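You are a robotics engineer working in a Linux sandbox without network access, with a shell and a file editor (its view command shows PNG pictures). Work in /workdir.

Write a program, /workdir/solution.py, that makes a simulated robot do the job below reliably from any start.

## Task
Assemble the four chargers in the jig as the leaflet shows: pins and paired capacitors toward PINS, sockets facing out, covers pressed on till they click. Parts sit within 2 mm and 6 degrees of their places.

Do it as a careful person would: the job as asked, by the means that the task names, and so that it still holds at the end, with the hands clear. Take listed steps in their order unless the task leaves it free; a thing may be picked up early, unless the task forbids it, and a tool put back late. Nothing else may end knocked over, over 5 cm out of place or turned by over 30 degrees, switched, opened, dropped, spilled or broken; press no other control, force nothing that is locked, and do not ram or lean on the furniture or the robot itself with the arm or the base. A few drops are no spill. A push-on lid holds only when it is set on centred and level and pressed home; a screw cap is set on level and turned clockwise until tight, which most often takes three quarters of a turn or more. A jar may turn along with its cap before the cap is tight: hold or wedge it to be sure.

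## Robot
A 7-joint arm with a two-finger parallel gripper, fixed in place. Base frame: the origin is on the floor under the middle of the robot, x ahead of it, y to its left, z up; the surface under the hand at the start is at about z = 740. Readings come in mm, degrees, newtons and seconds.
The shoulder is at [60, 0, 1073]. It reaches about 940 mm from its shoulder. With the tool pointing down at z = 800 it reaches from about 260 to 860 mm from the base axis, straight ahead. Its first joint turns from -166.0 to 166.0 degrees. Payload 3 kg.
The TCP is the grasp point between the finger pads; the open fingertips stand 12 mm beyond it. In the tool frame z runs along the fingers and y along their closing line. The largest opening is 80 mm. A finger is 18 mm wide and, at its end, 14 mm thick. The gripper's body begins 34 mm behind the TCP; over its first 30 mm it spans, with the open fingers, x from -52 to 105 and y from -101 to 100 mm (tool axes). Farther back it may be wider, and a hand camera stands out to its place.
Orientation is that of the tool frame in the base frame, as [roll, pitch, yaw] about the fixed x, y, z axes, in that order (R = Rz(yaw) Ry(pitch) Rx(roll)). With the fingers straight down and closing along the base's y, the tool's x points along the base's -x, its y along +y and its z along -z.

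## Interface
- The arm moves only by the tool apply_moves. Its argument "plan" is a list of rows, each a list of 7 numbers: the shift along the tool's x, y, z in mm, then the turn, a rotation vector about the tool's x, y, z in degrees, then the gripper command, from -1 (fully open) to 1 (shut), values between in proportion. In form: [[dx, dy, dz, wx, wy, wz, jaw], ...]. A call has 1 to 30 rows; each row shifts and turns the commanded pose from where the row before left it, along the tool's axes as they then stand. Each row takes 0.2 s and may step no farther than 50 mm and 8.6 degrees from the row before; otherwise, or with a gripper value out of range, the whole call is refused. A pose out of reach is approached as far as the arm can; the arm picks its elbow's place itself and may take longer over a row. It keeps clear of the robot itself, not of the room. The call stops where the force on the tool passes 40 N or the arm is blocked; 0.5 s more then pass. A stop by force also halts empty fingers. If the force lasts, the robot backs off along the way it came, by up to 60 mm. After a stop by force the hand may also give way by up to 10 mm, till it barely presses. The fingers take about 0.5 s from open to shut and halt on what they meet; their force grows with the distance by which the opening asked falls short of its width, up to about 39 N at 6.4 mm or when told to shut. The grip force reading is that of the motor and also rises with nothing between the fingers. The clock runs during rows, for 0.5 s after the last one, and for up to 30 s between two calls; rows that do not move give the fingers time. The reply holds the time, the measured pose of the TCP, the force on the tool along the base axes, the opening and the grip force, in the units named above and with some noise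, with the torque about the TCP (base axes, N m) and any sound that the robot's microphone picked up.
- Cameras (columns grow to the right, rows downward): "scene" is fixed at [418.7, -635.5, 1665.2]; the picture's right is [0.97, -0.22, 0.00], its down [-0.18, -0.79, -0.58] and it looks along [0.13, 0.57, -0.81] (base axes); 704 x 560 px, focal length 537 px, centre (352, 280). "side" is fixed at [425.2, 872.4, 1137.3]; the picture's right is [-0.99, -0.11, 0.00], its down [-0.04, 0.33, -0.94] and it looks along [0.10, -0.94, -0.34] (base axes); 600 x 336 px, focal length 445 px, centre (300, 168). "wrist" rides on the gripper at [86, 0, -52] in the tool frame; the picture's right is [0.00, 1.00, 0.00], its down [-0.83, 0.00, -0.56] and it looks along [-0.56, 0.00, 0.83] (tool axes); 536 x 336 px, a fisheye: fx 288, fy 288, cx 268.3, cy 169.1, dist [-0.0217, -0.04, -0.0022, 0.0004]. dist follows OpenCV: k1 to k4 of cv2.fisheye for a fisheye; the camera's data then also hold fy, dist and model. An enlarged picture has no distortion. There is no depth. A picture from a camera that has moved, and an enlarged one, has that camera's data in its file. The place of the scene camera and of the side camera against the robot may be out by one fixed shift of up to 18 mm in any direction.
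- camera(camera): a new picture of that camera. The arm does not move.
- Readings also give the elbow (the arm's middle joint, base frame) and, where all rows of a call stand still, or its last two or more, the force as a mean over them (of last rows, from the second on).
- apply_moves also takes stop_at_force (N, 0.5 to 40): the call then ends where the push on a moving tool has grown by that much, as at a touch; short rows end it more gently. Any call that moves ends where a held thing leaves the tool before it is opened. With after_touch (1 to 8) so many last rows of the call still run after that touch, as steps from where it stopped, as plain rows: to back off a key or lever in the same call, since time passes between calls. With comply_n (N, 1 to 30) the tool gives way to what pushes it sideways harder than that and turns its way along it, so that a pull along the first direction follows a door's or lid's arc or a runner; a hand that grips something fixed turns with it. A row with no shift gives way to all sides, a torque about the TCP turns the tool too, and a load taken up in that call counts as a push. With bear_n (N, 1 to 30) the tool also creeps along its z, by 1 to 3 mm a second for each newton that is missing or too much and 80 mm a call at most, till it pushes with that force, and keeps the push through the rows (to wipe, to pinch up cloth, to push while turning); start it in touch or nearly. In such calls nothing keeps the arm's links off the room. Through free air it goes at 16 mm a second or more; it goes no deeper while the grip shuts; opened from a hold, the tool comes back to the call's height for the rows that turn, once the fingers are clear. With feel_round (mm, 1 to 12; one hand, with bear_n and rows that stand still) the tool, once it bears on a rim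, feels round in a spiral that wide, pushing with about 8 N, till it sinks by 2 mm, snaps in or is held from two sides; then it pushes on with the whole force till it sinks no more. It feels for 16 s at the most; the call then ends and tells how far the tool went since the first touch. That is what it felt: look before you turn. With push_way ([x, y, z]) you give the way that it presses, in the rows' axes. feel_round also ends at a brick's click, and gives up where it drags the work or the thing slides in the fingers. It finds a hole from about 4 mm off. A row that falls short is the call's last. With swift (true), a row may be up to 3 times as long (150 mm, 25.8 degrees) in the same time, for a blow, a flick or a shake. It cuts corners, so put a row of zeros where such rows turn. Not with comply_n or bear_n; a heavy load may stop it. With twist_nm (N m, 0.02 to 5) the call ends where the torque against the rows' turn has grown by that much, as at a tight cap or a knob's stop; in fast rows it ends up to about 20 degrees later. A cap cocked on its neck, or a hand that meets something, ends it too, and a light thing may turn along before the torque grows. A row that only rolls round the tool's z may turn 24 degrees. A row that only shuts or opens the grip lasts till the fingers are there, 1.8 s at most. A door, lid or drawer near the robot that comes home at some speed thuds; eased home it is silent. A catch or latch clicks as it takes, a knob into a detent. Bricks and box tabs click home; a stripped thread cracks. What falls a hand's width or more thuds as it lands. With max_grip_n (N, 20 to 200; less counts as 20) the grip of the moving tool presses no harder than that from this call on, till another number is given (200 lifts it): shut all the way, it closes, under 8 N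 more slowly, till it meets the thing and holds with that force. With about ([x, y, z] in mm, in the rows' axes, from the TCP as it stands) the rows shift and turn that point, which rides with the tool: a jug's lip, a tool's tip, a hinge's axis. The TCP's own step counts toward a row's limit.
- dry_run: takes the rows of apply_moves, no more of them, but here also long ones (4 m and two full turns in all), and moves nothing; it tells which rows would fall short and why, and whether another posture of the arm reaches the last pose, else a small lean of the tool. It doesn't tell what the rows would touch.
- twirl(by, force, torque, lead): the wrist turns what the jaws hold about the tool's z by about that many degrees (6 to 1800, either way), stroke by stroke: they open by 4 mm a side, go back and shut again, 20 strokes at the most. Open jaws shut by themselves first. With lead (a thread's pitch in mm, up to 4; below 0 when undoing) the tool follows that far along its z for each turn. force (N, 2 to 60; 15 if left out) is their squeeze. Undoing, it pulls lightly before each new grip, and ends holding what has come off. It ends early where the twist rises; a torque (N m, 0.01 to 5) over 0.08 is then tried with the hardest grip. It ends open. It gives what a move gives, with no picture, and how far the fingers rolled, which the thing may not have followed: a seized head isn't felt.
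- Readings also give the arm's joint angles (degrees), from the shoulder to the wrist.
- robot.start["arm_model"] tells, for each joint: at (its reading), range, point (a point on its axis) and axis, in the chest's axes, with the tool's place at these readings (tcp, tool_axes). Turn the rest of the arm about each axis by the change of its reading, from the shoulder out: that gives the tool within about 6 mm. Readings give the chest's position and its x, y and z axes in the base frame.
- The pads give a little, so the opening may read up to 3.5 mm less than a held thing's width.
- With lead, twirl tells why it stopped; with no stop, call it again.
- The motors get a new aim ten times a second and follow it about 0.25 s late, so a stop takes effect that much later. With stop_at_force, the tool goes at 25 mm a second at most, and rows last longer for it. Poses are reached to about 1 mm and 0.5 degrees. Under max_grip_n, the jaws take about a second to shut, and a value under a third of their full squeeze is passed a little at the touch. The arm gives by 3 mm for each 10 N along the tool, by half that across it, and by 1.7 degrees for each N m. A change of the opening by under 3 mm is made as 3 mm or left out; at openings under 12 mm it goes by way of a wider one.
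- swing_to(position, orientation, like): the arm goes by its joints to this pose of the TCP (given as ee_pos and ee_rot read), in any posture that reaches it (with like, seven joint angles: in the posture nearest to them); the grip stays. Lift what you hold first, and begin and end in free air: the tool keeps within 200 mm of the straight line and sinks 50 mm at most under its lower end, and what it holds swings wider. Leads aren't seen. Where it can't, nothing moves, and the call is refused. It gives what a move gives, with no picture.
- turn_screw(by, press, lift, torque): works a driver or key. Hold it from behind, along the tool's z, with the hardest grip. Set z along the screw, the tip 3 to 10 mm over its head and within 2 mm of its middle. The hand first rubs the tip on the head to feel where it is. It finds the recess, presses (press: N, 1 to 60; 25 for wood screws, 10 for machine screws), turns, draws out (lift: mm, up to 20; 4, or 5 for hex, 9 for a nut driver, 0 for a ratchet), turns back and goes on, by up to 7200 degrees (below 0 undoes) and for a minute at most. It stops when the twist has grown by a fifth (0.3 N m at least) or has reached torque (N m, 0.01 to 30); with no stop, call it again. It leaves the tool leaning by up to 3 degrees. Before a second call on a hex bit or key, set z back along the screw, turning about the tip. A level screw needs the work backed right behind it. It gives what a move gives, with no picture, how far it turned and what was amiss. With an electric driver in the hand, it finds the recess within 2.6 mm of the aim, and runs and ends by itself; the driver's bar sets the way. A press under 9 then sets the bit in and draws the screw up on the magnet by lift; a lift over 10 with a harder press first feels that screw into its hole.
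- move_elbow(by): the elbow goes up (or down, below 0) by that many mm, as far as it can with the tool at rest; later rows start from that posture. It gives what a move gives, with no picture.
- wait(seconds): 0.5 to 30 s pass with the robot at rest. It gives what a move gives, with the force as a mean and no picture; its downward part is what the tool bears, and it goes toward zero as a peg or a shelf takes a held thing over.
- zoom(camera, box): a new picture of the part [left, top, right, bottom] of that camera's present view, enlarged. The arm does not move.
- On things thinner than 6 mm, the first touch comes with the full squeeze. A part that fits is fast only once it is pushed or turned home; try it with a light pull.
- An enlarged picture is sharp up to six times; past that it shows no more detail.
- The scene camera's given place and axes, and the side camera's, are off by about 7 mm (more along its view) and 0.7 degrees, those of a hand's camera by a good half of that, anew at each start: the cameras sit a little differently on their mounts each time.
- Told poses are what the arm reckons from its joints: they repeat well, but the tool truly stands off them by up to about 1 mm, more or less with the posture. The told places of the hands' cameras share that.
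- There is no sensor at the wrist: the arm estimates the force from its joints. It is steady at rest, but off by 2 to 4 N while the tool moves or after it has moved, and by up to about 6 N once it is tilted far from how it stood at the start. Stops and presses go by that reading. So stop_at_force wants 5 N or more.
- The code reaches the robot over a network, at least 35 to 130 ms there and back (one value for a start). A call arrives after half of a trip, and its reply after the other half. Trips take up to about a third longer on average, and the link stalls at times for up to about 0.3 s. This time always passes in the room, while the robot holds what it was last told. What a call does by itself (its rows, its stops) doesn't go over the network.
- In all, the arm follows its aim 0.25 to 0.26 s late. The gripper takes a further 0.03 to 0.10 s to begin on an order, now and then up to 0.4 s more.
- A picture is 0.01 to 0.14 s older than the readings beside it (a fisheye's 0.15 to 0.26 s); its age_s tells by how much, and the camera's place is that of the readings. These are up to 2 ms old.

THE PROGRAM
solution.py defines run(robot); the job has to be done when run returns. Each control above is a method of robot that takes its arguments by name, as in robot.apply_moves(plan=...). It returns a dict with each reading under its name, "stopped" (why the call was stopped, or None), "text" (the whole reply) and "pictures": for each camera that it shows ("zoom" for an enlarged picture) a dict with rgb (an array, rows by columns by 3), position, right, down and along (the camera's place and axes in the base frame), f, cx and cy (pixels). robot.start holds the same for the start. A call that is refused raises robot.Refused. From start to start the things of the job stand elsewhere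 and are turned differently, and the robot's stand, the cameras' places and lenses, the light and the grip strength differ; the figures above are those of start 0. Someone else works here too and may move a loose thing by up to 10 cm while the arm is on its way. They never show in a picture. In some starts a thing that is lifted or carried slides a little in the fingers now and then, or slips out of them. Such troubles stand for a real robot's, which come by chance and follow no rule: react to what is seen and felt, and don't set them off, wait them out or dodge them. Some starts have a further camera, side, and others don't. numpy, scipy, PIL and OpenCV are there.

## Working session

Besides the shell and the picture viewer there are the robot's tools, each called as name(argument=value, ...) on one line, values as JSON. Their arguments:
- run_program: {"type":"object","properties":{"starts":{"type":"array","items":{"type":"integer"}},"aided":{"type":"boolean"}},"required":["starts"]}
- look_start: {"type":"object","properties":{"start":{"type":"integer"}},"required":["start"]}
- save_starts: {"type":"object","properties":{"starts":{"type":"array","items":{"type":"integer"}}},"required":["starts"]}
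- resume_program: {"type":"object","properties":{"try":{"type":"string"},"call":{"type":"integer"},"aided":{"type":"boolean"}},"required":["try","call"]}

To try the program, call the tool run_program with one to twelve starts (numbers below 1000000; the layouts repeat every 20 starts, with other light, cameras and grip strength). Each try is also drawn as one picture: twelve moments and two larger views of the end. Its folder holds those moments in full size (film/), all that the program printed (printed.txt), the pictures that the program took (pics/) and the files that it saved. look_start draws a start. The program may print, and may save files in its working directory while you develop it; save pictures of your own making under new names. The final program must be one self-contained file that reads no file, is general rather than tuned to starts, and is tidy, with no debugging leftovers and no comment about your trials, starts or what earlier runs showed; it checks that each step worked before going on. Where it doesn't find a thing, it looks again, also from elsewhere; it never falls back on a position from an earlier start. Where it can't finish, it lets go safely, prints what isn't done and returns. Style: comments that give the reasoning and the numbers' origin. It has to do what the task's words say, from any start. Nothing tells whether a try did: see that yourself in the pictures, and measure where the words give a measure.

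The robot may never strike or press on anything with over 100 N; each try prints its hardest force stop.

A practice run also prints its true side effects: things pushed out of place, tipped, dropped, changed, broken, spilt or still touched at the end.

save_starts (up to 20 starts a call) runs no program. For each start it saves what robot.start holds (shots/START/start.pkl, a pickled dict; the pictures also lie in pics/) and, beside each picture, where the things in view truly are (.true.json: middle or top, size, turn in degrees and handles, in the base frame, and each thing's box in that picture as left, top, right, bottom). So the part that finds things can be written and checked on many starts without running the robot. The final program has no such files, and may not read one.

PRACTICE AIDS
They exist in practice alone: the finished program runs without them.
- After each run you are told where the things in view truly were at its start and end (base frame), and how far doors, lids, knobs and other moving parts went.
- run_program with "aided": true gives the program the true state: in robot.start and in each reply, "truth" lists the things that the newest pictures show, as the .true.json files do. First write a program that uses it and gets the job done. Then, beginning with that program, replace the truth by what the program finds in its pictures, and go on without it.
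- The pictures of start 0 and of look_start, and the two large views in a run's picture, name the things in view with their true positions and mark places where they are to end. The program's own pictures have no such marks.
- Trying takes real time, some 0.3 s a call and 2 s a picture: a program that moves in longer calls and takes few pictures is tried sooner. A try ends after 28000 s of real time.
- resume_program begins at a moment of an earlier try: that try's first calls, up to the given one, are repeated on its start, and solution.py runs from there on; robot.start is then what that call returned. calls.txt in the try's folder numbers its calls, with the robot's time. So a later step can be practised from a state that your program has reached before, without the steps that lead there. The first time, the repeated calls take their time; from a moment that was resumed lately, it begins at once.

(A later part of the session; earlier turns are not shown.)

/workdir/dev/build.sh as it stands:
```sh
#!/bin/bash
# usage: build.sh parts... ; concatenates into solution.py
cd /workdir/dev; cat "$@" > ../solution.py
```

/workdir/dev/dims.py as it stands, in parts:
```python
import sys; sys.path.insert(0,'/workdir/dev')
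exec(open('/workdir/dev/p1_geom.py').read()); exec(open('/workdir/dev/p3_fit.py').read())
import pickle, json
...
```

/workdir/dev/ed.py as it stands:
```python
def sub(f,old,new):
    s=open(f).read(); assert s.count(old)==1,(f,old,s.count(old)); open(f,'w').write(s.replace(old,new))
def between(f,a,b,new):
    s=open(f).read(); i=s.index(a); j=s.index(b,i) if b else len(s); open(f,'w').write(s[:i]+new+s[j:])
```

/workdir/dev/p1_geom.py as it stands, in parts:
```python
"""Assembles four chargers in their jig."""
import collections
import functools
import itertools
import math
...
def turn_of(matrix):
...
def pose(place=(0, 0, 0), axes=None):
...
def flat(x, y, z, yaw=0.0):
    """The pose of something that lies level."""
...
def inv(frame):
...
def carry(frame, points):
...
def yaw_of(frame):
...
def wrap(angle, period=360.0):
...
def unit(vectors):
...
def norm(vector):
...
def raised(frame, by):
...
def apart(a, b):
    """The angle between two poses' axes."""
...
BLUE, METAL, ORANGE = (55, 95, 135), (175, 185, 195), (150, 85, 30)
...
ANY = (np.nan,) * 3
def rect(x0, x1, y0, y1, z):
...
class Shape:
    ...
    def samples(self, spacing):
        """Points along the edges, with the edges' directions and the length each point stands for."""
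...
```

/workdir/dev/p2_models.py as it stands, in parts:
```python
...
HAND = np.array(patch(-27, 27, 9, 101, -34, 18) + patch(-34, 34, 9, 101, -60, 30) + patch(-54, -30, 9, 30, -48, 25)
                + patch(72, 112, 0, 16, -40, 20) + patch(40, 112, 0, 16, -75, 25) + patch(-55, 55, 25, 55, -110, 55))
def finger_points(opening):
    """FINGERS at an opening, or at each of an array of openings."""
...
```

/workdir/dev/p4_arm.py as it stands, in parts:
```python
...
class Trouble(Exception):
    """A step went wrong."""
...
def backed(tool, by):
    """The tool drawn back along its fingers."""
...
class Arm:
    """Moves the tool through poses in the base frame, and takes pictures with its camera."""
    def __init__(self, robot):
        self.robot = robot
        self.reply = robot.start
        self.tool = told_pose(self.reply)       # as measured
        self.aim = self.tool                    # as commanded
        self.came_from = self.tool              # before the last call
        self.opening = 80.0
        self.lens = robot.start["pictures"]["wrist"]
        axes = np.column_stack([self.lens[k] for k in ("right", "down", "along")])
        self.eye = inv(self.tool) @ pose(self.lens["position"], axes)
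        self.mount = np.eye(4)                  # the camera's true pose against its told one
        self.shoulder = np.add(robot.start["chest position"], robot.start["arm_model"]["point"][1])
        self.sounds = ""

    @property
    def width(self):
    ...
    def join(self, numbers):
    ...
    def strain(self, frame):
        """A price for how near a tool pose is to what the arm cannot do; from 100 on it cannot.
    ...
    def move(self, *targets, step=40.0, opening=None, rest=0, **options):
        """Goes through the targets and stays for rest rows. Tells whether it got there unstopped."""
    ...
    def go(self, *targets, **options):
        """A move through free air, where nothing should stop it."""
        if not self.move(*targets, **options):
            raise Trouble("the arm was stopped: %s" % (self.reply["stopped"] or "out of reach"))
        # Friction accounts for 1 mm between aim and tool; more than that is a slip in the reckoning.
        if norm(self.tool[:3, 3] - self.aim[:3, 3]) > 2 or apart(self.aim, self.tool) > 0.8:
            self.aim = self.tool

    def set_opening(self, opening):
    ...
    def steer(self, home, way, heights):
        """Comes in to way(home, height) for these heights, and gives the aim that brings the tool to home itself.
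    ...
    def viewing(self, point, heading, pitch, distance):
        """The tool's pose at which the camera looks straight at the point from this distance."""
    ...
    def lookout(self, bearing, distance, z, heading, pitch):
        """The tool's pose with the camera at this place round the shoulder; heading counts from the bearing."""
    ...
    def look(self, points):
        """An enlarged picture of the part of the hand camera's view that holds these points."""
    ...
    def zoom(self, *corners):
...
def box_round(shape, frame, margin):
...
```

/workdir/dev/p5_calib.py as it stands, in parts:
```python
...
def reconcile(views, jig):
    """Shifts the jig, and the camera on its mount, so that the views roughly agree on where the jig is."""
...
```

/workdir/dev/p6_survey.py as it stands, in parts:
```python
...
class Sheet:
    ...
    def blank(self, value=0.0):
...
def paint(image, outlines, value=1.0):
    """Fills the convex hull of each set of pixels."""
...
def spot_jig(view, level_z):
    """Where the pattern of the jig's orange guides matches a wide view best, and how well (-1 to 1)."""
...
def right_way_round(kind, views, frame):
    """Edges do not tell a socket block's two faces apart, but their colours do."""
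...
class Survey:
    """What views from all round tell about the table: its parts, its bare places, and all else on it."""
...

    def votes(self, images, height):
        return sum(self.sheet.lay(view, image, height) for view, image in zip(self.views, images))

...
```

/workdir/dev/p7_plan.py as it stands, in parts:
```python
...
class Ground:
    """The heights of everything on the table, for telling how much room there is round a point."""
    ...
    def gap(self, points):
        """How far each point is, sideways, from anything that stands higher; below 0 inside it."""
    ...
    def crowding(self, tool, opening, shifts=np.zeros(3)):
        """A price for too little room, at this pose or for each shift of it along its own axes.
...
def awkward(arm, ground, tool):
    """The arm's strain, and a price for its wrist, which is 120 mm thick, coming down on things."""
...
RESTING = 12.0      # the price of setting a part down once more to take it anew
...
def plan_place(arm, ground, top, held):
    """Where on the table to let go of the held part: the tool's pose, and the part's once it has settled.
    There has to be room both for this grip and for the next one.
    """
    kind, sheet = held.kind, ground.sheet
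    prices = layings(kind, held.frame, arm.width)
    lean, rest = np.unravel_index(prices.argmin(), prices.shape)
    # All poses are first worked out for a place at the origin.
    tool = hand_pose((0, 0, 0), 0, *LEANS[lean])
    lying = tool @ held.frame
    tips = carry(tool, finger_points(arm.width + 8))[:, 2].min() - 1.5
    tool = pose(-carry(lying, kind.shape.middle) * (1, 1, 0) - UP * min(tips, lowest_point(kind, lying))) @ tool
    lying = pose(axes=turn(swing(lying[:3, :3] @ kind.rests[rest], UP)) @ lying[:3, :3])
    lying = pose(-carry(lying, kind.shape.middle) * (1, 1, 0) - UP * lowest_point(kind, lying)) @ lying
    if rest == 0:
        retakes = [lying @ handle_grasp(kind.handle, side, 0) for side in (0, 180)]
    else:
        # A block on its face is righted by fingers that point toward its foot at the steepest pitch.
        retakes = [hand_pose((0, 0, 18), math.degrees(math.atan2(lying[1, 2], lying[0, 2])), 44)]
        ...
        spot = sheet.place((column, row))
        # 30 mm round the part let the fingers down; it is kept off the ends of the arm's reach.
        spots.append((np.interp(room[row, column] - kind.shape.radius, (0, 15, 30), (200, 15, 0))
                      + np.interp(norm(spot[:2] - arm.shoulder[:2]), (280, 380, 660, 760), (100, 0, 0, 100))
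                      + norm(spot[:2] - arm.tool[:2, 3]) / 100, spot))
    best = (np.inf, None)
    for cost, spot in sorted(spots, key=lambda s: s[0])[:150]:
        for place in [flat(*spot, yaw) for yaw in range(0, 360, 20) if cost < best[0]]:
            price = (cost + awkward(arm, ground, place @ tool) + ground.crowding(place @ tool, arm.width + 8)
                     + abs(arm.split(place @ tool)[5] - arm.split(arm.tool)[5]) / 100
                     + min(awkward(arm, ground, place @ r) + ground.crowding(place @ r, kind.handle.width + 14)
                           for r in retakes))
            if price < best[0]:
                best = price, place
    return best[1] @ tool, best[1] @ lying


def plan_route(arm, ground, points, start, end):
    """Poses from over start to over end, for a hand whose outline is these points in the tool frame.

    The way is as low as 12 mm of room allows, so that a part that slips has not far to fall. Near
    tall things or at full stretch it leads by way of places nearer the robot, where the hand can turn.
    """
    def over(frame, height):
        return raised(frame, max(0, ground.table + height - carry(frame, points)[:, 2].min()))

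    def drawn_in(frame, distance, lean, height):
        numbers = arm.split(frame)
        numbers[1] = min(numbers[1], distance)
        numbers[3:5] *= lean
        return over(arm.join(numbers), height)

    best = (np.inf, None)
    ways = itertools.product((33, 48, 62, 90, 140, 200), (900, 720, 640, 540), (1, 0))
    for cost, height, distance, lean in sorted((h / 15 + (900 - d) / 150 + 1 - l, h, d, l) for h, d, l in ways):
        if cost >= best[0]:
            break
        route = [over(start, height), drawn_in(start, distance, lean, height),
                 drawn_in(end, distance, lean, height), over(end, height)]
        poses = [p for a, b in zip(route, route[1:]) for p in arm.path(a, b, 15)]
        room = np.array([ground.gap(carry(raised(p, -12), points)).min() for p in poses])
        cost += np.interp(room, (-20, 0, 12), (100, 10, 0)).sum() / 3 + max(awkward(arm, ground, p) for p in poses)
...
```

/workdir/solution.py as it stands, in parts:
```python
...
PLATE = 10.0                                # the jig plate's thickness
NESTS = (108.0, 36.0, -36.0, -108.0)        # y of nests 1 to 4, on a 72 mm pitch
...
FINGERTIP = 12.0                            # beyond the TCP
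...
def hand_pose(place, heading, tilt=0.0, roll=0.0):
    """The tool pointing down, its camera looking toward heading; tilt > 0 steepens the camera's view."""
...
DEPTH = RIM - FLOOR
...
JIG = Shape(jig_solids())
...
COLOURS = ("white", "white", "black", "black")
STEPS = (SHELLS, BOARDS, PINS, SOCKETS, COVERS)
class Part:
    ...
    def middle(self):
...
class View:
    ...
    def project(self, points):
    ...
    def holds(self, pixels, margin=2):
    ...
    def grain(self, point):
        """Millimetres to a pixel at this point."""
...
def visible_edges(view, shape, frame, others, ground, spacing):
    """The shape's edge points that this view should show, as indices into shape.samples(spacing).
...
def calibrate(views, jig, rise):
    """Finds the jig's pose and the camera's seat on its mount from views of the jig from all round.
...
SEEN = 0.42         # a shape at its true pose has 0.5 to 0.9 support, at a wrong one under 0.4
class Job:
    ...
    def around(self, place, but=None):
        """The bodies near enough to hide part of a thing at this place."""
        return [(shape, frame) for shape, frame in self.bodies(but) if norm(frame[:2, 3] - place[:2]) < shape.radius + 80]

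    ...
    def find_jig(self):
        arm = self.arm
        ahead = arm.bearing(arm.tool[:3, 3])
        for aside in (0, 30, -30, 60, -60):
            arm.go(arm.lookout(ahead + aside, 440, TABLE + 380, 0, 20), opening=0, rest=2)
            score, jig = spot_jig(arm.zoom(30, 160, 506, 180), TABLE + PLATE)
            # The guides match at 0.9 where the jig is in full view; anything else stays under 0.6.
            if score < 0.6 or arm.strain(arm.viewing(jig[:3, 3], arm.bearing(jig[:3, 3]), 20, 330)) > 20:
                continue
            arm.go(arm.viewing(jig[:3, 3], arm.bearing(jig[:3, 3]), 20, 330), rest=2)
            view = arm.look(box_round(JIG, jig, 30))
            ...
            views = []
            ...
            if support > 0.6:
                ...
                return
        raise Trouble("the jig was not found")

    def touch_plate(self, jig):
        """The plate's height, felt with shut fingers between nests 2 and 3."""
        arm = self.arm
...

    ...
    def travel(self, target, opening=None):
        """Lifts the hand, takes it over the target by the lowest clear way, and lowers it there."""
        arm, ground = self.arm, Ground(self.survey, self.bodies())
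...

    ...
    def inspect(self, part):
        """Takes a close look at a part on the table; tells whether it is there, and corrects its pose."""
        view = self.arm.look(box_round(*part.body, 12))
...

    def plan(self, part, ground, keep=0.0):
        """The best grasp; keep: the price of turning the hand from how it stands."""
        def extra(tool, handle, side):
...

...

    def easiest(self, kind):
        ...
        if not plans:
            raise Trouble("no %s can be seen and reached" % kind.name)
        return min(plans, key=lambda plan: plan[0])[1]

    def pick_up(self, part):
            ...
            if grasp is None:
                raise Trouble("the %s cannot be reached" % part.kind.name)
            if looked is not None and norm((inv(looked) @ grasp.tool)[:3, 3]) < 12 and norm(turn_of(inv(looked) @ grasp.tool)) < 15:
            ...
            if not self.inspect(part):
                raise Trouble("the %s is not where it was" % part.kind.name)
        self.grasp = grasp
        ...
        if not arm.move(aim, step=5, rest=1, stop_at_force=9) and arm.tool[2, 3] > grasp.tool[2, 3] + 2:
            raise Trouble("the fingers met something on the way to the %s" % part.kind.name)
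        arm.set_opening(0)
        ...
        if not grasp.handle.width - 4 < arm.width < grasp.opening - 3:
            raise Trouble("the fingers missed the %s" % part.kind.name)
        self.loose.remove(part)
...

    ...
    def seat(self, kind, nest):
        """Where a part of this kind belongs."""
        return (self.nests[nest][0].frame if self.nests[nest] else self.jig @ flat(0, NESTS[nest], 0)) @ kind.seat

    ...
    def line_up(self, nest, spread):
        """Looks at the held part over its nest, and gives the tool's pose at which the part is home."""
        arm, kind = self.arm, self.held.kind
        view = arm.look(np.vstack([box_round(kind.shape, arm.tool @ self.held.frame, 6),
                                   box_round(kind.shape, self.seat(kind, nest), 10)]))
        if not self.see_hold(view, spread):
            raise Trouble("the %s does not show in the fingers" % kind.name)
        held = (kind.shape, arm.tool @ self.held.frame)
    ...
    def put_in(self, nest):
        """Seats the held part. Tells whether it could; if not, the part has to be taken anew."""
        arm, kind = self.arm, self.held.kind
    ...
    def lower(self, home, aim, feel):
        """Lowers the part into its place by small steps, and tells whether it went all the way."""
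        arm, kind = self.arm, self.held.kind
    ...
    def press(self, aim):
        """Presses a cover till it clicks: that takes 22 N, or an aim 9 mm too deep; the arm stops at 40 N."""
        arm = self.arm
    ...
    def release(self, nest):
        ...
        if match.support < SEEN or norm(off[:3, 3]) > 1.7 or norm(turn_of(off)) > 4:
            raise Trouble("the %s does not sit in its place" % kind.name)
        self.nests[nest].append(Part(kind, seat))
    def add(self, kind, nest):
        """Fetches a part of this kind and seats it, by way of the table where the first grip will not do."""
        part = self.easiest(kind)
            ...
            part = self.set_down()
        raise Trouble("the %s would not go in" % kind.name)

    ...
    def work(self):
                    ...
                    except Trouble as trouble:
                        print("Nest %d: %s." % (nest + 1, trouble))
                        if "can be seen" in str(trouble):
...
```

```bash
cd /workdir/dev; grep -h 'mv press\|lowered\|snap' ../runs/018_start24/log.txt | tail -12 | cut -c1-130; cat > p9_job.py <<'E'
# ---------------------------------------------------------------------------
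# The job
# ---------------------------------------------------------------------------

TABLE = 740.0       # about; a touch on the jig tells it exactly
EMPTY = 5.0         # an opening under this holds nothing: no part is gripped by less than 7 mm


class Job:
    def __init__(self, robot):
        self.arm = Arm(robot)
        self.jig = self.survey = None
        self.surveys = 0
        self.loose = []                             # the parts that lie about
        self.nests = [[] for _ in NESTS]            # the parts in each nest, in the order they went in
        self.held = None                            # the part in the fingers; its frame is in the tool's
        self.last = None                            # the part last reached for or let go of
        self.fresh = None                           # a part that has just been measured from several sides
        self.failed = []                            # grasps that went wrong in the present step

    @property
    def table(self):
        return self.jig[2, 3] - PLATE

    def bodies(self, but=None):
        return [(JIG, self.jig)] + [p.body for p in itertools.chain(*self.nests, self.loose) if p is not but]

    def around(self, place, but=None):
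        """The bodies near enough to hide part of a thing at this place."""
        return [(shape, frame) for shape, frame in self.bodies(but) if norm(frame[:2, 3] - place[:2]) < shape.radius + 80]

    def ground(self, but=None):
        return Ground(self.survey.sheet, self.bodies(but), self.survey.fixtures)

    def missing(self):
        return [step[colour] for colour, nest in zip(COLOURS, self.nests) for step in STEPS[len(nest):]]

    # Finding one's way about

    def find_jig(self):
        arm = self.arm
        ahead = arm.bearing(arm.tool[:3, 3])
        for aside in (0, 30, -30, 60, -60):
            arm.go(arm.lookout(ahead + aside, 440, TABLE + 380, 0, 20), opening=0, rest=2)
            score, jig = spot_jig(arm.zoom(30, 160, 506, 180), TABLE + PLATE)
            # The guides match at 0.9 where the jig is in full view; anything else stays under 0.6.
            if score < 0.6 or arm.strain(arm.viewing(jig[:3, 3], arm.bearing(jig[:3, 3]), 20, 330)) > 20:
                continue
            arm.go(arm.viewing(jig[:3, 3], arm.bearing(jig[:3, 3]), 20, 330), rest=2)
            view = arm.look(box_round(JIG, jig, 30))
            jig = fit([view], JIG, spot_jig(view, TABLE + PLATE)[1], (2, 2, 2, 1e-4, 1e-4, 1), (), BLUE).frame
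            views = []
            for heading, pitch in ((180, 0), (90, 0), (0, -10), (-80, 0), (0, 25)):
                arm.go(arm.viewing(jig[:3, 3], arm.bearing(jig[:3, 3]) + heading, pitch, 200), rest=2)
                views.append(arm.look(carry(jig, rect(-70, 80, -80, 80, 0))))
            jig, _, support = calibrate(views, reconcile(views, jig), 5)
            if support > 0.6:
                jig[2, 3] = self.touch_plate(jig)
                self.jig, arm.mount, _ = calibrate(views, jig, 1e-3)
                return
        raise Trouble("the jig was not found")

    def touch_plate(self, jig):
        """The plate's height, felt with shut fingers between nests 2 and 3."""
        arm = self.arm
        on_plate = hand_pose(jig[:3, 3] + (0, 0, FINGERTIP), yaw_of(jig))
        arm.go(raised(on_plate, 60), raised(on_plate, 20), rest=1)
        arm.go(raised(on_plate, 6), step=5, rest=1)
        # Pictures give the height to 2 mm. A tool that stays 1.5 mm behind its aim presses with 4 N.
        depth = 2
        for _ in range(6):
            if arm.move(raised(on_plate, -depth), step=1, rest=2):
                if arm.tool[2, 3] > arm.aim[2, 3] + 1.5:
                    break
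                depth += 2
        height = arm.tool[2, 3] - FINGERTIP
        arm.go(raised(on_plate, 200))
        return height

    def look_round(self):
        """Finds the parts that are still to go in, from three arcs of views 300 mm over the table."""
        arm, views = self.arm, []
        # A new look is taken from other places than the last.
        ahead = arm.bearing(self.jig[:3, 3]) + (0, 6, -6)[self.surveys % 3]
        self.surveys += 1
        if self.survey:
            self.travel(arm.lookout(ahead - 51, 380, self.table + 300, 0, 20))
        for distance, heading, pitch, bearings in ((380, 0, 20, (-51, -17, 17, 51)), (620, 0, 15, (39, 13, -13, -39)),
                                                   (830, 180, 10, (-40, -20, 0, 20, 40))):
            for bearing in bearings:
                arm.go(arm.lookout(ahead + bearing, distance, self.table + 300, heading, pitch), step=50, opening=0, rest=2)
                views += [arm.zoom(14, 140, 288, 150), arm.zoom(248, 140, 522, 150)]
        self.survey = Survey(views, self.jig, self.missing())
        self.loose = list(self.survey.parts)

    def search(self, kind, place):
        """Looks closely from five sides for a part near this place, in any posture. Gives it, or None."""
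        arm, ground, views = self.arm, self.ground(), []
        spot = np.r_[place[:2], self.table + 10]
        for heading, pitch in ((-90, 0), (0, 30), (0, -5), (90, 0), (180, 0)):
            ways = [arm.viewing(spot, arm.bearing(spot) + share * heading, pitch + more, distance)
                    for share in (1, 0.7, 0.4) for distance in (220, 280) for more in (0, 20)]
            for tool in ways:
                if awkward(arm, ground, tool) + ground.crowding(raised(tool, -25), 0) < 4:
                    self.travel(tool, 0)
                    views.append(arm.look(spot + rect(-100, 100, -100, 100, 0)))
                    break
        frame = hunt(views, kind, spot, self.survey.sheet, self.bodies()) if len(views) > 1 else None
        if frame is None:
            return None
        self.fresh = Part(kind, frame)
        self.loose.append(self.fresh)
        self.survey.explain(self.fresh)
        return self.fresh

    def travel(self, target, opening=None):
        """Lifts the hand, takes it over the target by the lowest clear way, and lowers it there."""
        arm, ground = self.arm, self.ground()
        opening = arm.opening if opening is None else opening
        points = np.vstack([HAND, finger_points(arm.width if self.held else max(opening, arm.width))])
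        if self.held:
            surface = self.held.kind.skin
            points = np.vstack([points, carry(self.held.frame, surface[::len(surface) // 200])])
        lift, *rest = plan_route(arm, ground, points, arm.aim, target)
        if lift[2, 3] > arm.aim[2, 3] + 1:
            arm.go(lift, step=15)
        step = 30 if self.held else 50
        if rest[-1][2, 3] > target[2, 3] + 1 and ground.gap(carry(raised(target, -10), HAND)).min() < 15:
            # So near a bin or the leaflet, the hand comes down ready to stop at a touch.
            arm.go(*rest, step=step, opening=opening, rest=2)
            arm.go(target, step=5, rest=2, stop_at_force=12)
        else:
            # A pose given twice is a pause, which keeps the arm from cutting that corner.
            arm.go(*rest, rest[-1], target, step=step, opening=opening, rest=2)

    # Picking up and setting down

    def inspect(self, part):
        """Takes a close look at a part on the table; tells whether it is there, and corrects its pose."""
        view = self.arm.look(box_round(*part.body, 12))
        match = fit([view], *part.body, (2.5, 2.5, 0.5, 0.01, 0.01, 3), self.around(part.middle, part), BLUE,
                    pose(part.middle))
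        if match.support > SEEN:
            part.frame = right_way_round(part.kind, [view], match.frame)
        return match.support > SEEN

    def plan(self, part, keep=0.0, limit=100):
        """The best grasp; keep: the price of turning the hand from how it stands."""
        def extra(tool):
            turning = apart(self.arm.tool, tool)
            return turning / 200 + keep * min(1, turning / 5) + sum(max(0, 12 - apart(f, tool) / 3) for f in self.failed)

        return plan_grasp(self.arm, self.ground(part), part, extra, limit)

    def easiest(self, kind):
        """The part of this kind to take next: one that has just been in hand or found, or else the handiest."""
        parts = [part for part in self.loose if part.kind is kind]
        if not parts:
            raise Trouble("no %s can be seen" % kind.name)
        for part in (self.fresh, self.last):
            if part in parts:
                return part
        grasps = [self.plan(part, limit=RESTING) for part in parts]
        return parts[np.argmin([grasp.price if grasp else RESTING for grasp in grasps])]

    def pick_up(self, part):
        arm, looked = self.arm, None
        sure, self.last, self.fresh = part is self.fresh, part, None
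        for _ in range(4):
            grasp = self.plan(part, 0 if looked is None else 6)
            if grasp is None:
                raise Trouble("the %s cannot be reached" % part.kind.name)
            if looked is not None and norm((inv(looked) @ grasp.tool)[:3, 3]) < 12 and apart(looked, grasp.tool) < 10:
                break
            looked = grasp.tool
            self.failed.append(looked)
            self.travel(backed(looked, 45), grasp.opening)
            self.failed.pop()
            if sure:
                break
            if not self.inspect(part):
                raise Trouble("the %s is not where it was" % part.kind.name)
        self.failed.append(grasp.tool)
        arm.opening = grasp.opening
        aim = arm.steer(grasp.tool, backed, (32, 22))
        if not arm.move(aim, step=5, rest=1, stop_at_force=9) and (inv(arm.tool) @ grasp.tool)[2, 3] > 2:
            raise Trouble("the fingers met something on the way to the %s" % part.kind.name)
        arm.set_opening(0)
        if not EMPTY < arm.width < grasp.opening - 3:
            raise Trouble("the fingers missed the %s" % part.kind.name)
        self.loose.remove(part)
        # Shutting centres the part between the pads and turns it square to them.
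        self.held = Part(part.kind, pose((inv(arm.tool) @ grasp.tool)[:3, 3] * (1, 0, 1)) @ inv(grasp.tool) @ part.frame)
        arm.go(raised(arm.aim, 12), step=6)
        self.check_hold()
        self.failed.pop()

    def check_hold(self):
        if self.arm.width < EMPTY:
            raise Trouble("the %s slipped out of the fingers" % self.held.kind.name)

    def let_go(self, frame, spare):
        """Opens by spare and draws back, leaving the held part at about this pose."""
        arm = self.arm
        self.last, self.held = Part(self.held.kind, frame), None
        arm.set_opening(min(80, arm.width + spare))
        arm.go(backed(arm.aim, 45), step=15, rest=2)
        return self.last

    def set_down(self):
        """Lays the held part on a bare place where it can be taken in a better way."""
        tool, lying = plan_place(self.arm, self.ground(), self.survey.top, self.held)
        self.travel(raised(tool, 30))
        self.arm.move(raised(tool, -2), step=5, rest=1, stop_at_force=7)
        self.loose.append(self.let_go(lying, 12))

    # Putting in

    def seat(self, kind, nest):
        """Where a part of this kind belongs."""
        return (self.nests[nest][0].frame if self.nests[nest] else self.jig @ flat(0, NESTS[nest], 0)) @ kind.seat

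    def seated(self, part, nest):
        """Whether a part sits in its place, with 0.3 mm and 2 degrees in hand on what the task allows."""
        off = inv(self.seat(part.kind, nest)) @ part.frame
        turned = min(apart(off, flat(0, 0, 0, yaw)) for yaw in (0, 180 * part.kind.either_way))
        return norm(off[:3, 3]) < 1.7 and turned < 4

    def fit_for_seating(self):
        """Whether the part can go in as it is held: by its handle, with the fingertips over the shell's rim."""
        kind, tool = self.held.kind, inv(self.held.frame)
        tips = carry(tool, finger_points(self.arm.width))[:, 2].min()
        lowest = {"shell": 0.5, "cover": 0.5}.get(kind.role, DEPTH - 0.7)
        # The pads give, so the opening reads up to 3.5 mm less than the width held.
        return (-4 < self.arm.width - kind.handle.width < 2.5 and tips > lowest and abs(tool[0, 3] - kind.handle.x) < 12
                and tool[2, 2] < -math.cos(math.radians(18)) and abs(tool[1, 1]) > math.cos(math.radians(5)))

    def line_up(self, nest, spread):
        """Looks at the held part over its nest, and gives the tool's pose at which the part is home.

        spread: how far the part may have slid, in the tool's axes.
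        """
        arm, kind = self.arm, self.held.kind
        self.check_hold()
        view = arm.look(np.vstack([box_round(kind.shape, arm.tool @ self.held.frame, 6),
                                   box_round(kind.shape, self.seat(kind, nest), 10)]))
        match = fit([view], kind.shape, arm.tool @ self.held.frame, spread, pivot=arm.tool)
        if match.support < SEEN:
            raise Trouble("the %s does not show in the fingers" % kind.name)
        held = (kind.shape, right_way_round(kind, [view], match.frame))
        self.held.frame = inv(arm.tool) @ held[1]
        # Jig, shell and held part are measured in the same picture, so the camera's errors cancel.
        others = self.around(held[1][:3, 3])[1:] + [held]
        jig = fit([view], JIG, self.jig, (1, 1, 0.5, 0.01, 0.01, 0.3), others, BLUE)
        error = jig.frame @ inv(self.jig) if jig.support > SEEN else np.eye(4)
        if self.nests[nest]:
            shell = self.nests[nest][0]
            others = [(shape, error @ frame) for shape, frame in self.around(shell.middle, shell)] + [held]
            match = fit([view], shell.kind.shape, error @ shell.frame, (0.5, 0.5, 0.2, 0.01, 0.01, 0.4), others)
            if match.support > SEEN:
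                shell.frame = inv(error) @ match.frame
        return error @ self.seat(kind, nest) @ inv(self.held.frame)

    def put_in(self, nest):
        """Seats the held part. Tells whether it could; if not, the part has to be taken anew."""
        arm, kind = self.arm, self.held.kind
        if kind.either_way and self.held.frame[0, 0] > 0:
            self.held.frame = self.held.frame @ flat(0, 0, 0, 180)
        home = self.seat(kind, nest) @ inv(self.held.frame)
        for attempt in range(3):
            for _ in range(3):
                self.travel(raised(home, kind.entry + 22))
                before, home = home, self.line_up(nest, (2.5, 0.6, 2.5, 0.5, 4, 1))
                if apart(before, home) < 30:
                    break
            if not self.fit_for_seating():
                return False
            arm.go(raised(home, kind.entry + 7), step=15, rest=2)
            home = self.line_up(nest, (1, 0.5, 1, 0.5, 1.5, 0.7))
            aim = arm.steer(home, raised, kind.entry + np.array((5.5, 4, 2.5, 1.2)))
            if self.lower(home, aim, feel=attempt > 0) and (kind.role != "cover" or self.press(aim)):
                return True
            arm.go(raised(arm.aim, kind.entry + 12), step=5)
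        return False

    def lower(self, home, aim, feel):
        """Lowers the part into its place by small steps, and tells whether it went all the way."""
        arm, kind = self.arm, self.held.kind
        for height in (kind.entry - 2, kind.entry - 4.5, 2 if kind.role == "cover" else -1.2):
            arm.move(raised(aim, height), step=1.5, rest=1, stop_at_force=14)
            self.check_hold()
            # The arm gives by 0.4 mm a newton, so a tool that stays behind its aim rests on something.
            if arm.tool[2, 3] - home[2, 3] > max(height, 0) + 1.6:
                if not feel:
                    return False
                arm.move(rest=2, bear_n=10, feel_round=3)
                arm.aim = arm.tool
                return arm.tool[2, 3] - home[2, 3] < (3 if kind.role == "cover" else 1.2)
        return True

    def press(self, aim):
        """Presses a cover till it clicks: that takes 22 N, or an aim 9 mm too deep; the arm stops at 40 N."""
        arm = self.arm
        arm.sounds = ""
        for depth in (10.5, 13):
            if "snap" not in arm.sounds:
                arm.move(raised(aim, -depth), step=1.5, rest=2)
        return "snap" in arm.sounds

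    def release(self, nest):
        """Takes the load off, lets go, and looks whether the part sits as it should; a cover has clicked."""
        arm, kind = self.arm, self.held.kind
        arm.move(pose((*arm.aim[:2, 3], arm.tool[2, 3] - 0.3), arm.aim[:3, :3]), step=4, rest=1)
        seat = self.let_go(self.seat(kind, nest), 8).frame
        if kind.role != "cover":
            view = arm.look(box_round(kind.shape, seat, 12))
            match = fit([view], kind.shape, seat, (1, 1, 0.7, 1, 1, 1), self.around(seat[:3, 3]))
            if match.support < SEEN or not self.seated(Part(kind, match.frame), nest):
                raise Trouble("the %s does not sit in its place" % kind.name)
        self.nests[nest].append(Part(kind, seat))
        self.last = None

    def add(self, kind, nest):
        """Fetches a part of this kind and seats it, by way of the table where the first grip will not do."""
        for _ in range(4):
            self.pick_up(self.easiest(kind))
            if self.fit_for_seating() and self.put_in(nest):
                return self.release(nest)
            self.set_down()
        raise Trouble("the %s would not go in" % kind.name)

    # When something has gone wrong

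    def free_hand(self):
        """Leaves the hand empty and clear, and notes where the part that it had may be."""
        arm = self.arm
        if self.held and arm.width > EMPTY:
            arm.move(raised(arm.aim, 15), step=5, rest=1)
            return self.set_down()
        if self.held:
            # The arm runs on for a third of a second after a slip, so the part lies a little way back.
            back = (arm.came_from - arm.tool)[:3, 3]
            self.last, self.held = Part(self.held.kind, pose(unit(back) * min(30, norm(back))) @ arm.tool @ self.held.frame), None
        elif arm.opening == 0 and arm.width > EMPTY:
            arm.set_opening(min(80, arm.width + 10))
        arm.move(raised(arm.aim, 40), step=10, rest=1)

    def recover(self, kind, nest):
        """Finds a part of this kind anew: near where it last was, then on the whole table, then on the jig."""
        self.free_hand()
        part, last, self.last = None, self.last, None
        if last:
            self.loose = [other for other in self.loose if other is not last]
            part = self.search(kind, last.middle)
        if not part:
            self.look_round()
            on_jig = carry(self.jig, [(0, y, 0) for y in (90, -90)])
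            for place in [*self.survey.strays(kind)[:3], *on_jig]:
                if [other.kind for other in self.loose].count(kind) < self.missing().count(kind):
                    part = self.search(kind, place)
        if part and kind.role != "cover" and self.seated(part, nest):
            self.loose.remove(part)
            self.nests[nest].append(Part(kind, self.seat(kind, nest)))

    def persist(self, kind, nest):
        """Gets a part of this kind into the nest, with up to eight goes."""
        self.failed, self.arm.bumped = [], False
        count = len(self.nests[nest])
        for attempt in range(8):
            try:
                if attempt:
                    self.recover(kind, nest)
                if len(self.nests[nest]) == count:
                    self.add(kind, nest)
                return
            except (Trouble, self.arm.robot.Refused) as trouble:
                print("Nest %d: %s." % (nest + 1, trouble))
        self.free_hand()

    def work(self):
        self.find_jig()
        self.look_round()
        for number, step in enumerate(STEPS):
            for nest, colour in enumerate(COLOURS):
                # A nest that lacks a part is left open.
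                if len(self.nests[nest]) == number:
                    self.persist(step[colour], nest)

    def finish(self):
        """Lets go of whatever is still held, on the table if it can, and lifts the hand clear."""
        arm = self.arm
        with contextlib.suppress(Trouble, arm.robot.Refused):
            self.free_hand()
        arm.set_opening(80)
        arm.move(raised(arm.aim, 100))
        for number, (colour, nest) in enumerate(zip(COLOURS, self.nests), 1):
            lacking = ", ".join(step[colour].name for step in STEPS[len(nest):])
            print("Nest %d: %s." % (number, "not done, it lacks " + lacking if lacking else "assembled"))


def run(robot):
    job = Job(robot)
    try:
        job.work()
    except (Trouble, robot.Refused) as trouble:
        print("Giving up: %s." % trouble)
    finally:
        job.finish()
E
python3 - <<'E'
from ed import *
sub('p1_geom.py','import collections\n','import collections\nimport contextlib\n')
sub('p4_arm.py','''        self.sounds = ""
''','''        self.sounds = ""
        self.bumped = False                     # whether it has met something where it expected free air
''')
sub('p4_arm.py','''            raise Trouble("the arm was stopped''','''            self.bumped |= "force" in str(self.reply["stopped"])
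            raise Trouble("the arm was stopped''')
sub('p7_plan.py',"    ways = itertools.product((33, 48, 62, 90, 140, 200), (900","    ways = itertools.product((140, 200) if arm.bumped else (33, 48, 62, 90, 140, 200), (900")
sub('p7_plan.py',"The way is as low as 12 mm of room allows, so that a part that slips has not far to fall. Near\n    tall things","The way is as low as 12 mm of room allows, so that a part that slips has not far to fall; after\n    a bump it is higher than the bins. Near tall things")
sub('p7_plan.py',"ground.crowding(place @ tool, arm.width + 8)","ground.crowding(place @ tool, arm.width + 12)")
sub('p7_plan.py',"finger_points(arm.width + 8))","finger_points(arm.width + 12))")
sub('p6_survey.py','''    def votes(self, images, height):''','''    def strays(self, kind):
        """The places of small things that were not recognised, those nearest in size to this kind first."""
        patches, count = ndimage.label(self.fixtures > 0)
        size = np.prod((kind.shape.high - kind.shape.low)[:2]) / self.sheet.cell ** 2
        misfits = abs(np.log(np.bincount(patches.ravel())[1:] / size))
        return [self.sheet.place(np.argwhere(patches == n + 1).mean(0)[::-1]) for n in np.argsort(misfits) if misfits[n] < 1.5]

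    def explain(self, part):
        """Takes a part that was found later out of the things that stand in the way."""
        plan = cv2.dilate(paint(self.sheet.blank(), self.sheet.plan(part.body)), np.ones((17, 17)))
        patches, _ = ndimage.label(self.fixtures > 0)
        within = np.bincount(patches.ravel(), plan.ravel()) > 0.8 * np.bincount(patches.ravel())
        self.fixtures[within[patches]] = 0

    def votes(self, images, height):''')
sub('p6_survey.py',"patches, count = ndimage.label(self.fixtures > 0)","patches, _ = ndimage.label(self.fixtures > 0)")
E
cat > zdbg.py <<'E'


# ---- development hooks (not part of the final program) ----
import pickle as _pk, sys as _sys, time as _time, traceback as _tb
np.set_printoptions(suppress=True,precision=2,linewidth=200)
_N=[0]; _JOB=[None]; _CALL=[0]
def f6(F): return ' '.join('%.1f'%v for v in np.r_[F[:3,3],turn_of(F)])
def _log(*a):
    print('[%d %.0f]'%(_CALL[0],_JOB[0].arm.reply['time']),*a,file=_LOG,flush=True)
_LOG=None
def _draw(view,shape,frame,others,ground):
    im=view.rgb[...,::-1].copy()
    p,a,_=shape.samples(max(.5,3*view.grain(carry(frame,shape.middle)))); p,a=carry(frame,p),a@frame[:3,:3].T
    ok=view.holds(view.project(p),4); p,a=p[ok],a[ok]
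    for u,v in view.project(p[visible_edges(view.place,p,a,[(shape,frame),view.hand,*others],ground)[0]]): im[int(round(v)),int(round(u))]=(0,255,0)
    return im
def _plain(v): return dict(rgb=cv2.imencode('.png',v.rgb)[1],f=v.f,centre=v.centre,told=v.told,tool=v.hand[1],width=getattr(v,'width',0))
_fit=fit
def fit(views,shape,frame,spread,others=(),ground=ANY,pivot=None):
    m=_fit(views,shape,frame,spread,others,ground,pivot); who=_sys._getframe(1).f_code.co_name
    if who in('inspect','line_up','release','find_jig'):
        _N[0]+=1; tag=who+('_jig' if shape is JIG else '')+('_hold' if who=='line_up' and pivot is not None else '')
        _log('   fit',_N[0],tag,'%.2f'%m.support,'|',f6(inv(frame)@m.frame))
        if shape is not JIG or m.support<.5: cv2.imwrite('f%03d_%s.jpg'%(_N[0],tag),_draw(views[0],shape,m.frame,others,ground))
        if m.support<.55 or tag in('inspect','line_up_hold') and shape.radius<30: _pk.dump(dict(view=_plain(views[0]),mount=_JOB[0].arm.mount,solids=shape.solids,frame=frame,end=m.frame,pivot=pivot,spread=spread,others=[(s.solids,f) for s,f in others],ground=ground),open('f%03d.pkl'%_N[0],'wb'))
    if who=='refined': _H[1]=m
    return m
def _wrap(cls,name,after=None,before=None):
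    f=getattr(cls,name)
    def g(self,*a,**k):
        if before: before(self,*a,**k)
        r=f(self,*a,**k)
        if after: after(self,r,*a,**k)
        return r
    setattr(cls,name,g)
def _init(self,r,robot):
    global _LOG
    _JOB[0]=self; _LOG=open('log.txt','w')
_wrap(Job,'__init__',_init)
def _note(self,reply):
    _CALL[0]+=1
    if reply.get('stopped') or 'out of reach' in reply['text'] or reply.get('heard'): _log('  !',str(reply.get('stopped'))[:50],reply.get('heard') or '','OOR' if 'out of reach' in reply['text'] else '',reply['width'],np.round(reply['ee_pos']))
_wrap(Arm,'note',before=_note)
def _moved(self,r,*t,**k):
    e=inv(self.aim)@self.tool; who=_sys._getframe(2).f_code.co_name
    if who in('lower','press','touch_plate','set_down') or norm(e[:3,3])>2 or norm(turn_of(e))>.8: _log('    mv',who,'z %.1f'%self.tool[2,3],'err',(self.tool[:3,3]-self.aim[:3,3]).round(1),'%.1f'%norm(turn_of(e)),'F',self.reply['force'],self.width)
_wrap(Arm,'move',_moved)
def _zoom(s,v,*a):
    v.width=s.width; _CALL[0]+=1
_wrap(Arm,'zoom',_zoom)
_wrap(Arm,'steer',lambda s,r,home,way,h:_log('   steered',(s.tool[:3,3]-way(home,h[-1])[:3,3]).round(2),turn_of(s.tool@inv(home)).round(2)))
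_wrap(Job,'find_jig',lambda s,r:_log('jig',f6(s.jig),'mount',f6(s.arm.mount)))
def _state(s): return dict(jig=s.jig,mount=s.arm.mount,loose=[(p.kind.name,p.frame) for p in s.loose],nests=[[(p.kind.name,p.frame) for p in n] for n in s.nests])
def _sv(s,r):
    _log('survey',len(s.loose),'of',len(s.missing()),[k.name for k in (collections.Counter(s.missing())-collections.Counter(p.kind for p in s.loose)).elements()])
    _pk.dump(dict(survey=[_plain(v) for v in s.survey.views],**_state(s)),open('survey%d.pkl'%s.surveys,'wb'))
_wrap(Job,'look_round',_sv)
_wrap(Job,'persist',before=lambda s,k,n:_log('== ',k.name,n+1))
def _lean(T):
    u=T[2,:3]; return 'pitch %.0f roll %.0f'%(math.degrees(math.atan2(u[0],-u[2])),math.degrees(math.asin(u[1])))
_G=[None]; _pg=plan_grasp
def plan_grasp(*a):
    _G[0]=_pg(*a); return _G[0]
_st=Arm.steer
def _pre(s,home,way,h):
    if way is backed:
        g=_G[0]; p=_JOB[0].last; r=inv(p.frame)@g.tool
        _log(' PINCH' if g.price>=RESTING else ' grip',p.middle.round(),'price %.0f'%g.price,'at',r[:3,3].round(),'line %.0f'%wrap(math.degrees(math.atan2(-r[0,1],r[1,1])),180),_lean(g.tool),'w %.0f'%g.width)
_wrap(Arm,'steer',before=_pre)
_wrap(Job,'pick_up',lambda s,r,p:_log('  picked w',s.arm.width))
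_wrap(Job,'set_down',lambda s,r:_log(' SET DOWN',f6(s.last.frame),_lean(s.arm.tool)))
_wrap(Job,'lower',lambda s,r,home,*a,**k:_log(' lowered' if r else ' JAMMED',(s.arm.tool[:3,3]-home[:3,3]).round(1)))
_print=print
def print(*a,**k):
    if 'file' not in k and _LOG: _log('SAY',*a)
    _print(*a,**k)
_H=[0,None]; _hunt=hunt
def hunt(views,kind,place,sheet,bodies):
    _H[0]+=1; _H[1]=None; t=_time.time(); s=_JOB[0]; F=_hunt(views,kind,place,sheet,bodies)
    _pk.dump(dict(kind=kind.name,at=pose(place),found=F,survey=[_plain(v) for v in views],**_state(s)),open('hunt%d.pkl'%_H[0],'wb'))
    _log('HUNT',_H[0],kind.name,len(views),'views',None if F is None else ('off',(carry(F,kind.shape.middle)-place).round(),'up',F[:3,2].round(2)),_H[1] and '%.2f'%_H[1].support,'%.0fs'%(_time.time()-t))
    return F
E
cat > rep.sh <<'E'
#!/bin/bash
# short report of runs: rep.sh 018
for d in /workdir/runs/$1*; do echo "## $(basename $d)"; grep -h 'SAY\|JAMMED\|  ! \|survey\|PINCH\|HUNT\|DROP' $d/log.txt | grep -v 'None snap\|assembled\|survey 20 of 20' | cut -c1-${2:-150}; awk '/ fit /{ if ($6+0<0.48 && $5!~/jig/ && $5!="line_up") print }' $d/log.txt | cut -c1-100; echo "   done: $(grep -c assembled $d/printed.txt)"; done
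E
cat > xh.py <<'E'

def run(robot):
    """Only the awkward parts: pinch, set down, retake."""
    job = Job(robot); job.find_jig(); job.look_round()
    order=[k for st in STEPS for k in st.values()]
    for part in sorted(job.loose,key=lambda p:order.index(p.kind)):
        job.failed=[]; job.arm.bumped=False
        if part not in job.loose or job.plan(part,limit=RESTING): continue
        _log('== ',part.kind.name); job.last=part; kind=part.kind
        for attempt in range(4):
            try:
                if attempt: job.recover(kind,0)
                for n in range(3):
                    job.pick_up(job.easiest(kind)); ok=job.fit_for_seating(); job.set_down()
                    if ok: break
                print('OK' if ok else 'BAD',kind.name); job.last=None; break
            except Trouble as t: print(t)
    job.arm.move(raised(job.arm.aim,100))
E
./build.sh p[1-9]_*.py zdbg.py xh.py; python3 -m pyflakes ../solution.py 2>/dev/null | head; python3 -c "
import runpy,time;t=time.time();runpy.run_path('/workdir/solution.py');print(time.time()-t)"
```

```text
[586 933]  lowered [-0.3  0.2  2. ]
[587 933]   ! None snap [-11.1, -0.8, 24.9] 45.1 [598.6, -61.5, 778.4] [] [7.7, 30.7, -12.6, 126.9, 16.2, 23.6, -17.8]
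[587 936]     mv press z 778.4 err [-0.2  0.1 10.9] 0.3 F [-11.1, -0.8, 24.9] 45.1
[609 966]  lowered [0.3 0.4 2.1]
[610 966]   ! None snap [-8.7, -0.2, 24.7] 45.1 [598.9, -133.2, 778.6] [] [2.1, 33.0, -14.8, 121.5, 14.6, 30.9, -23.9]
[610 968]     mv press z 778.6 err [ 0.6 -0.1 10.9] 0.3 F [-8.7, -0.2, 24.7] 45.1
[632 998]  lowered [ 0.3 -0.3  2.2]
[633 998]   ! None snap [-6.6, 0.2, 24.4] 45.1 [599.8, -205.5, 776.7] [] [-6.4, 34.8, -13.4, 119.2, 17.0, 27.7, -33.2]
[633 1001]     mv press z 776.7 err [ 0.4 -0.6 10.8] 0.1 F [-6.6, 0.2, 24.4] 45.1
[655 1030]  lowered [-0.3  0.3  2.2]
[656 1030]   ! None snap [-8.1, 3.9, 21.6] 45.1 [601.8, -277.7, 779.3] [] [-20.2, 36.0, -5.3, 118.6, 29.4, 16.3, -51.8]
[656 1032]     mv press z 779.3 err [-0.  -0.2 10.8] 0.2 F [-8.1, 3.9, 21.6] 45.1
1.2817602157592773
```

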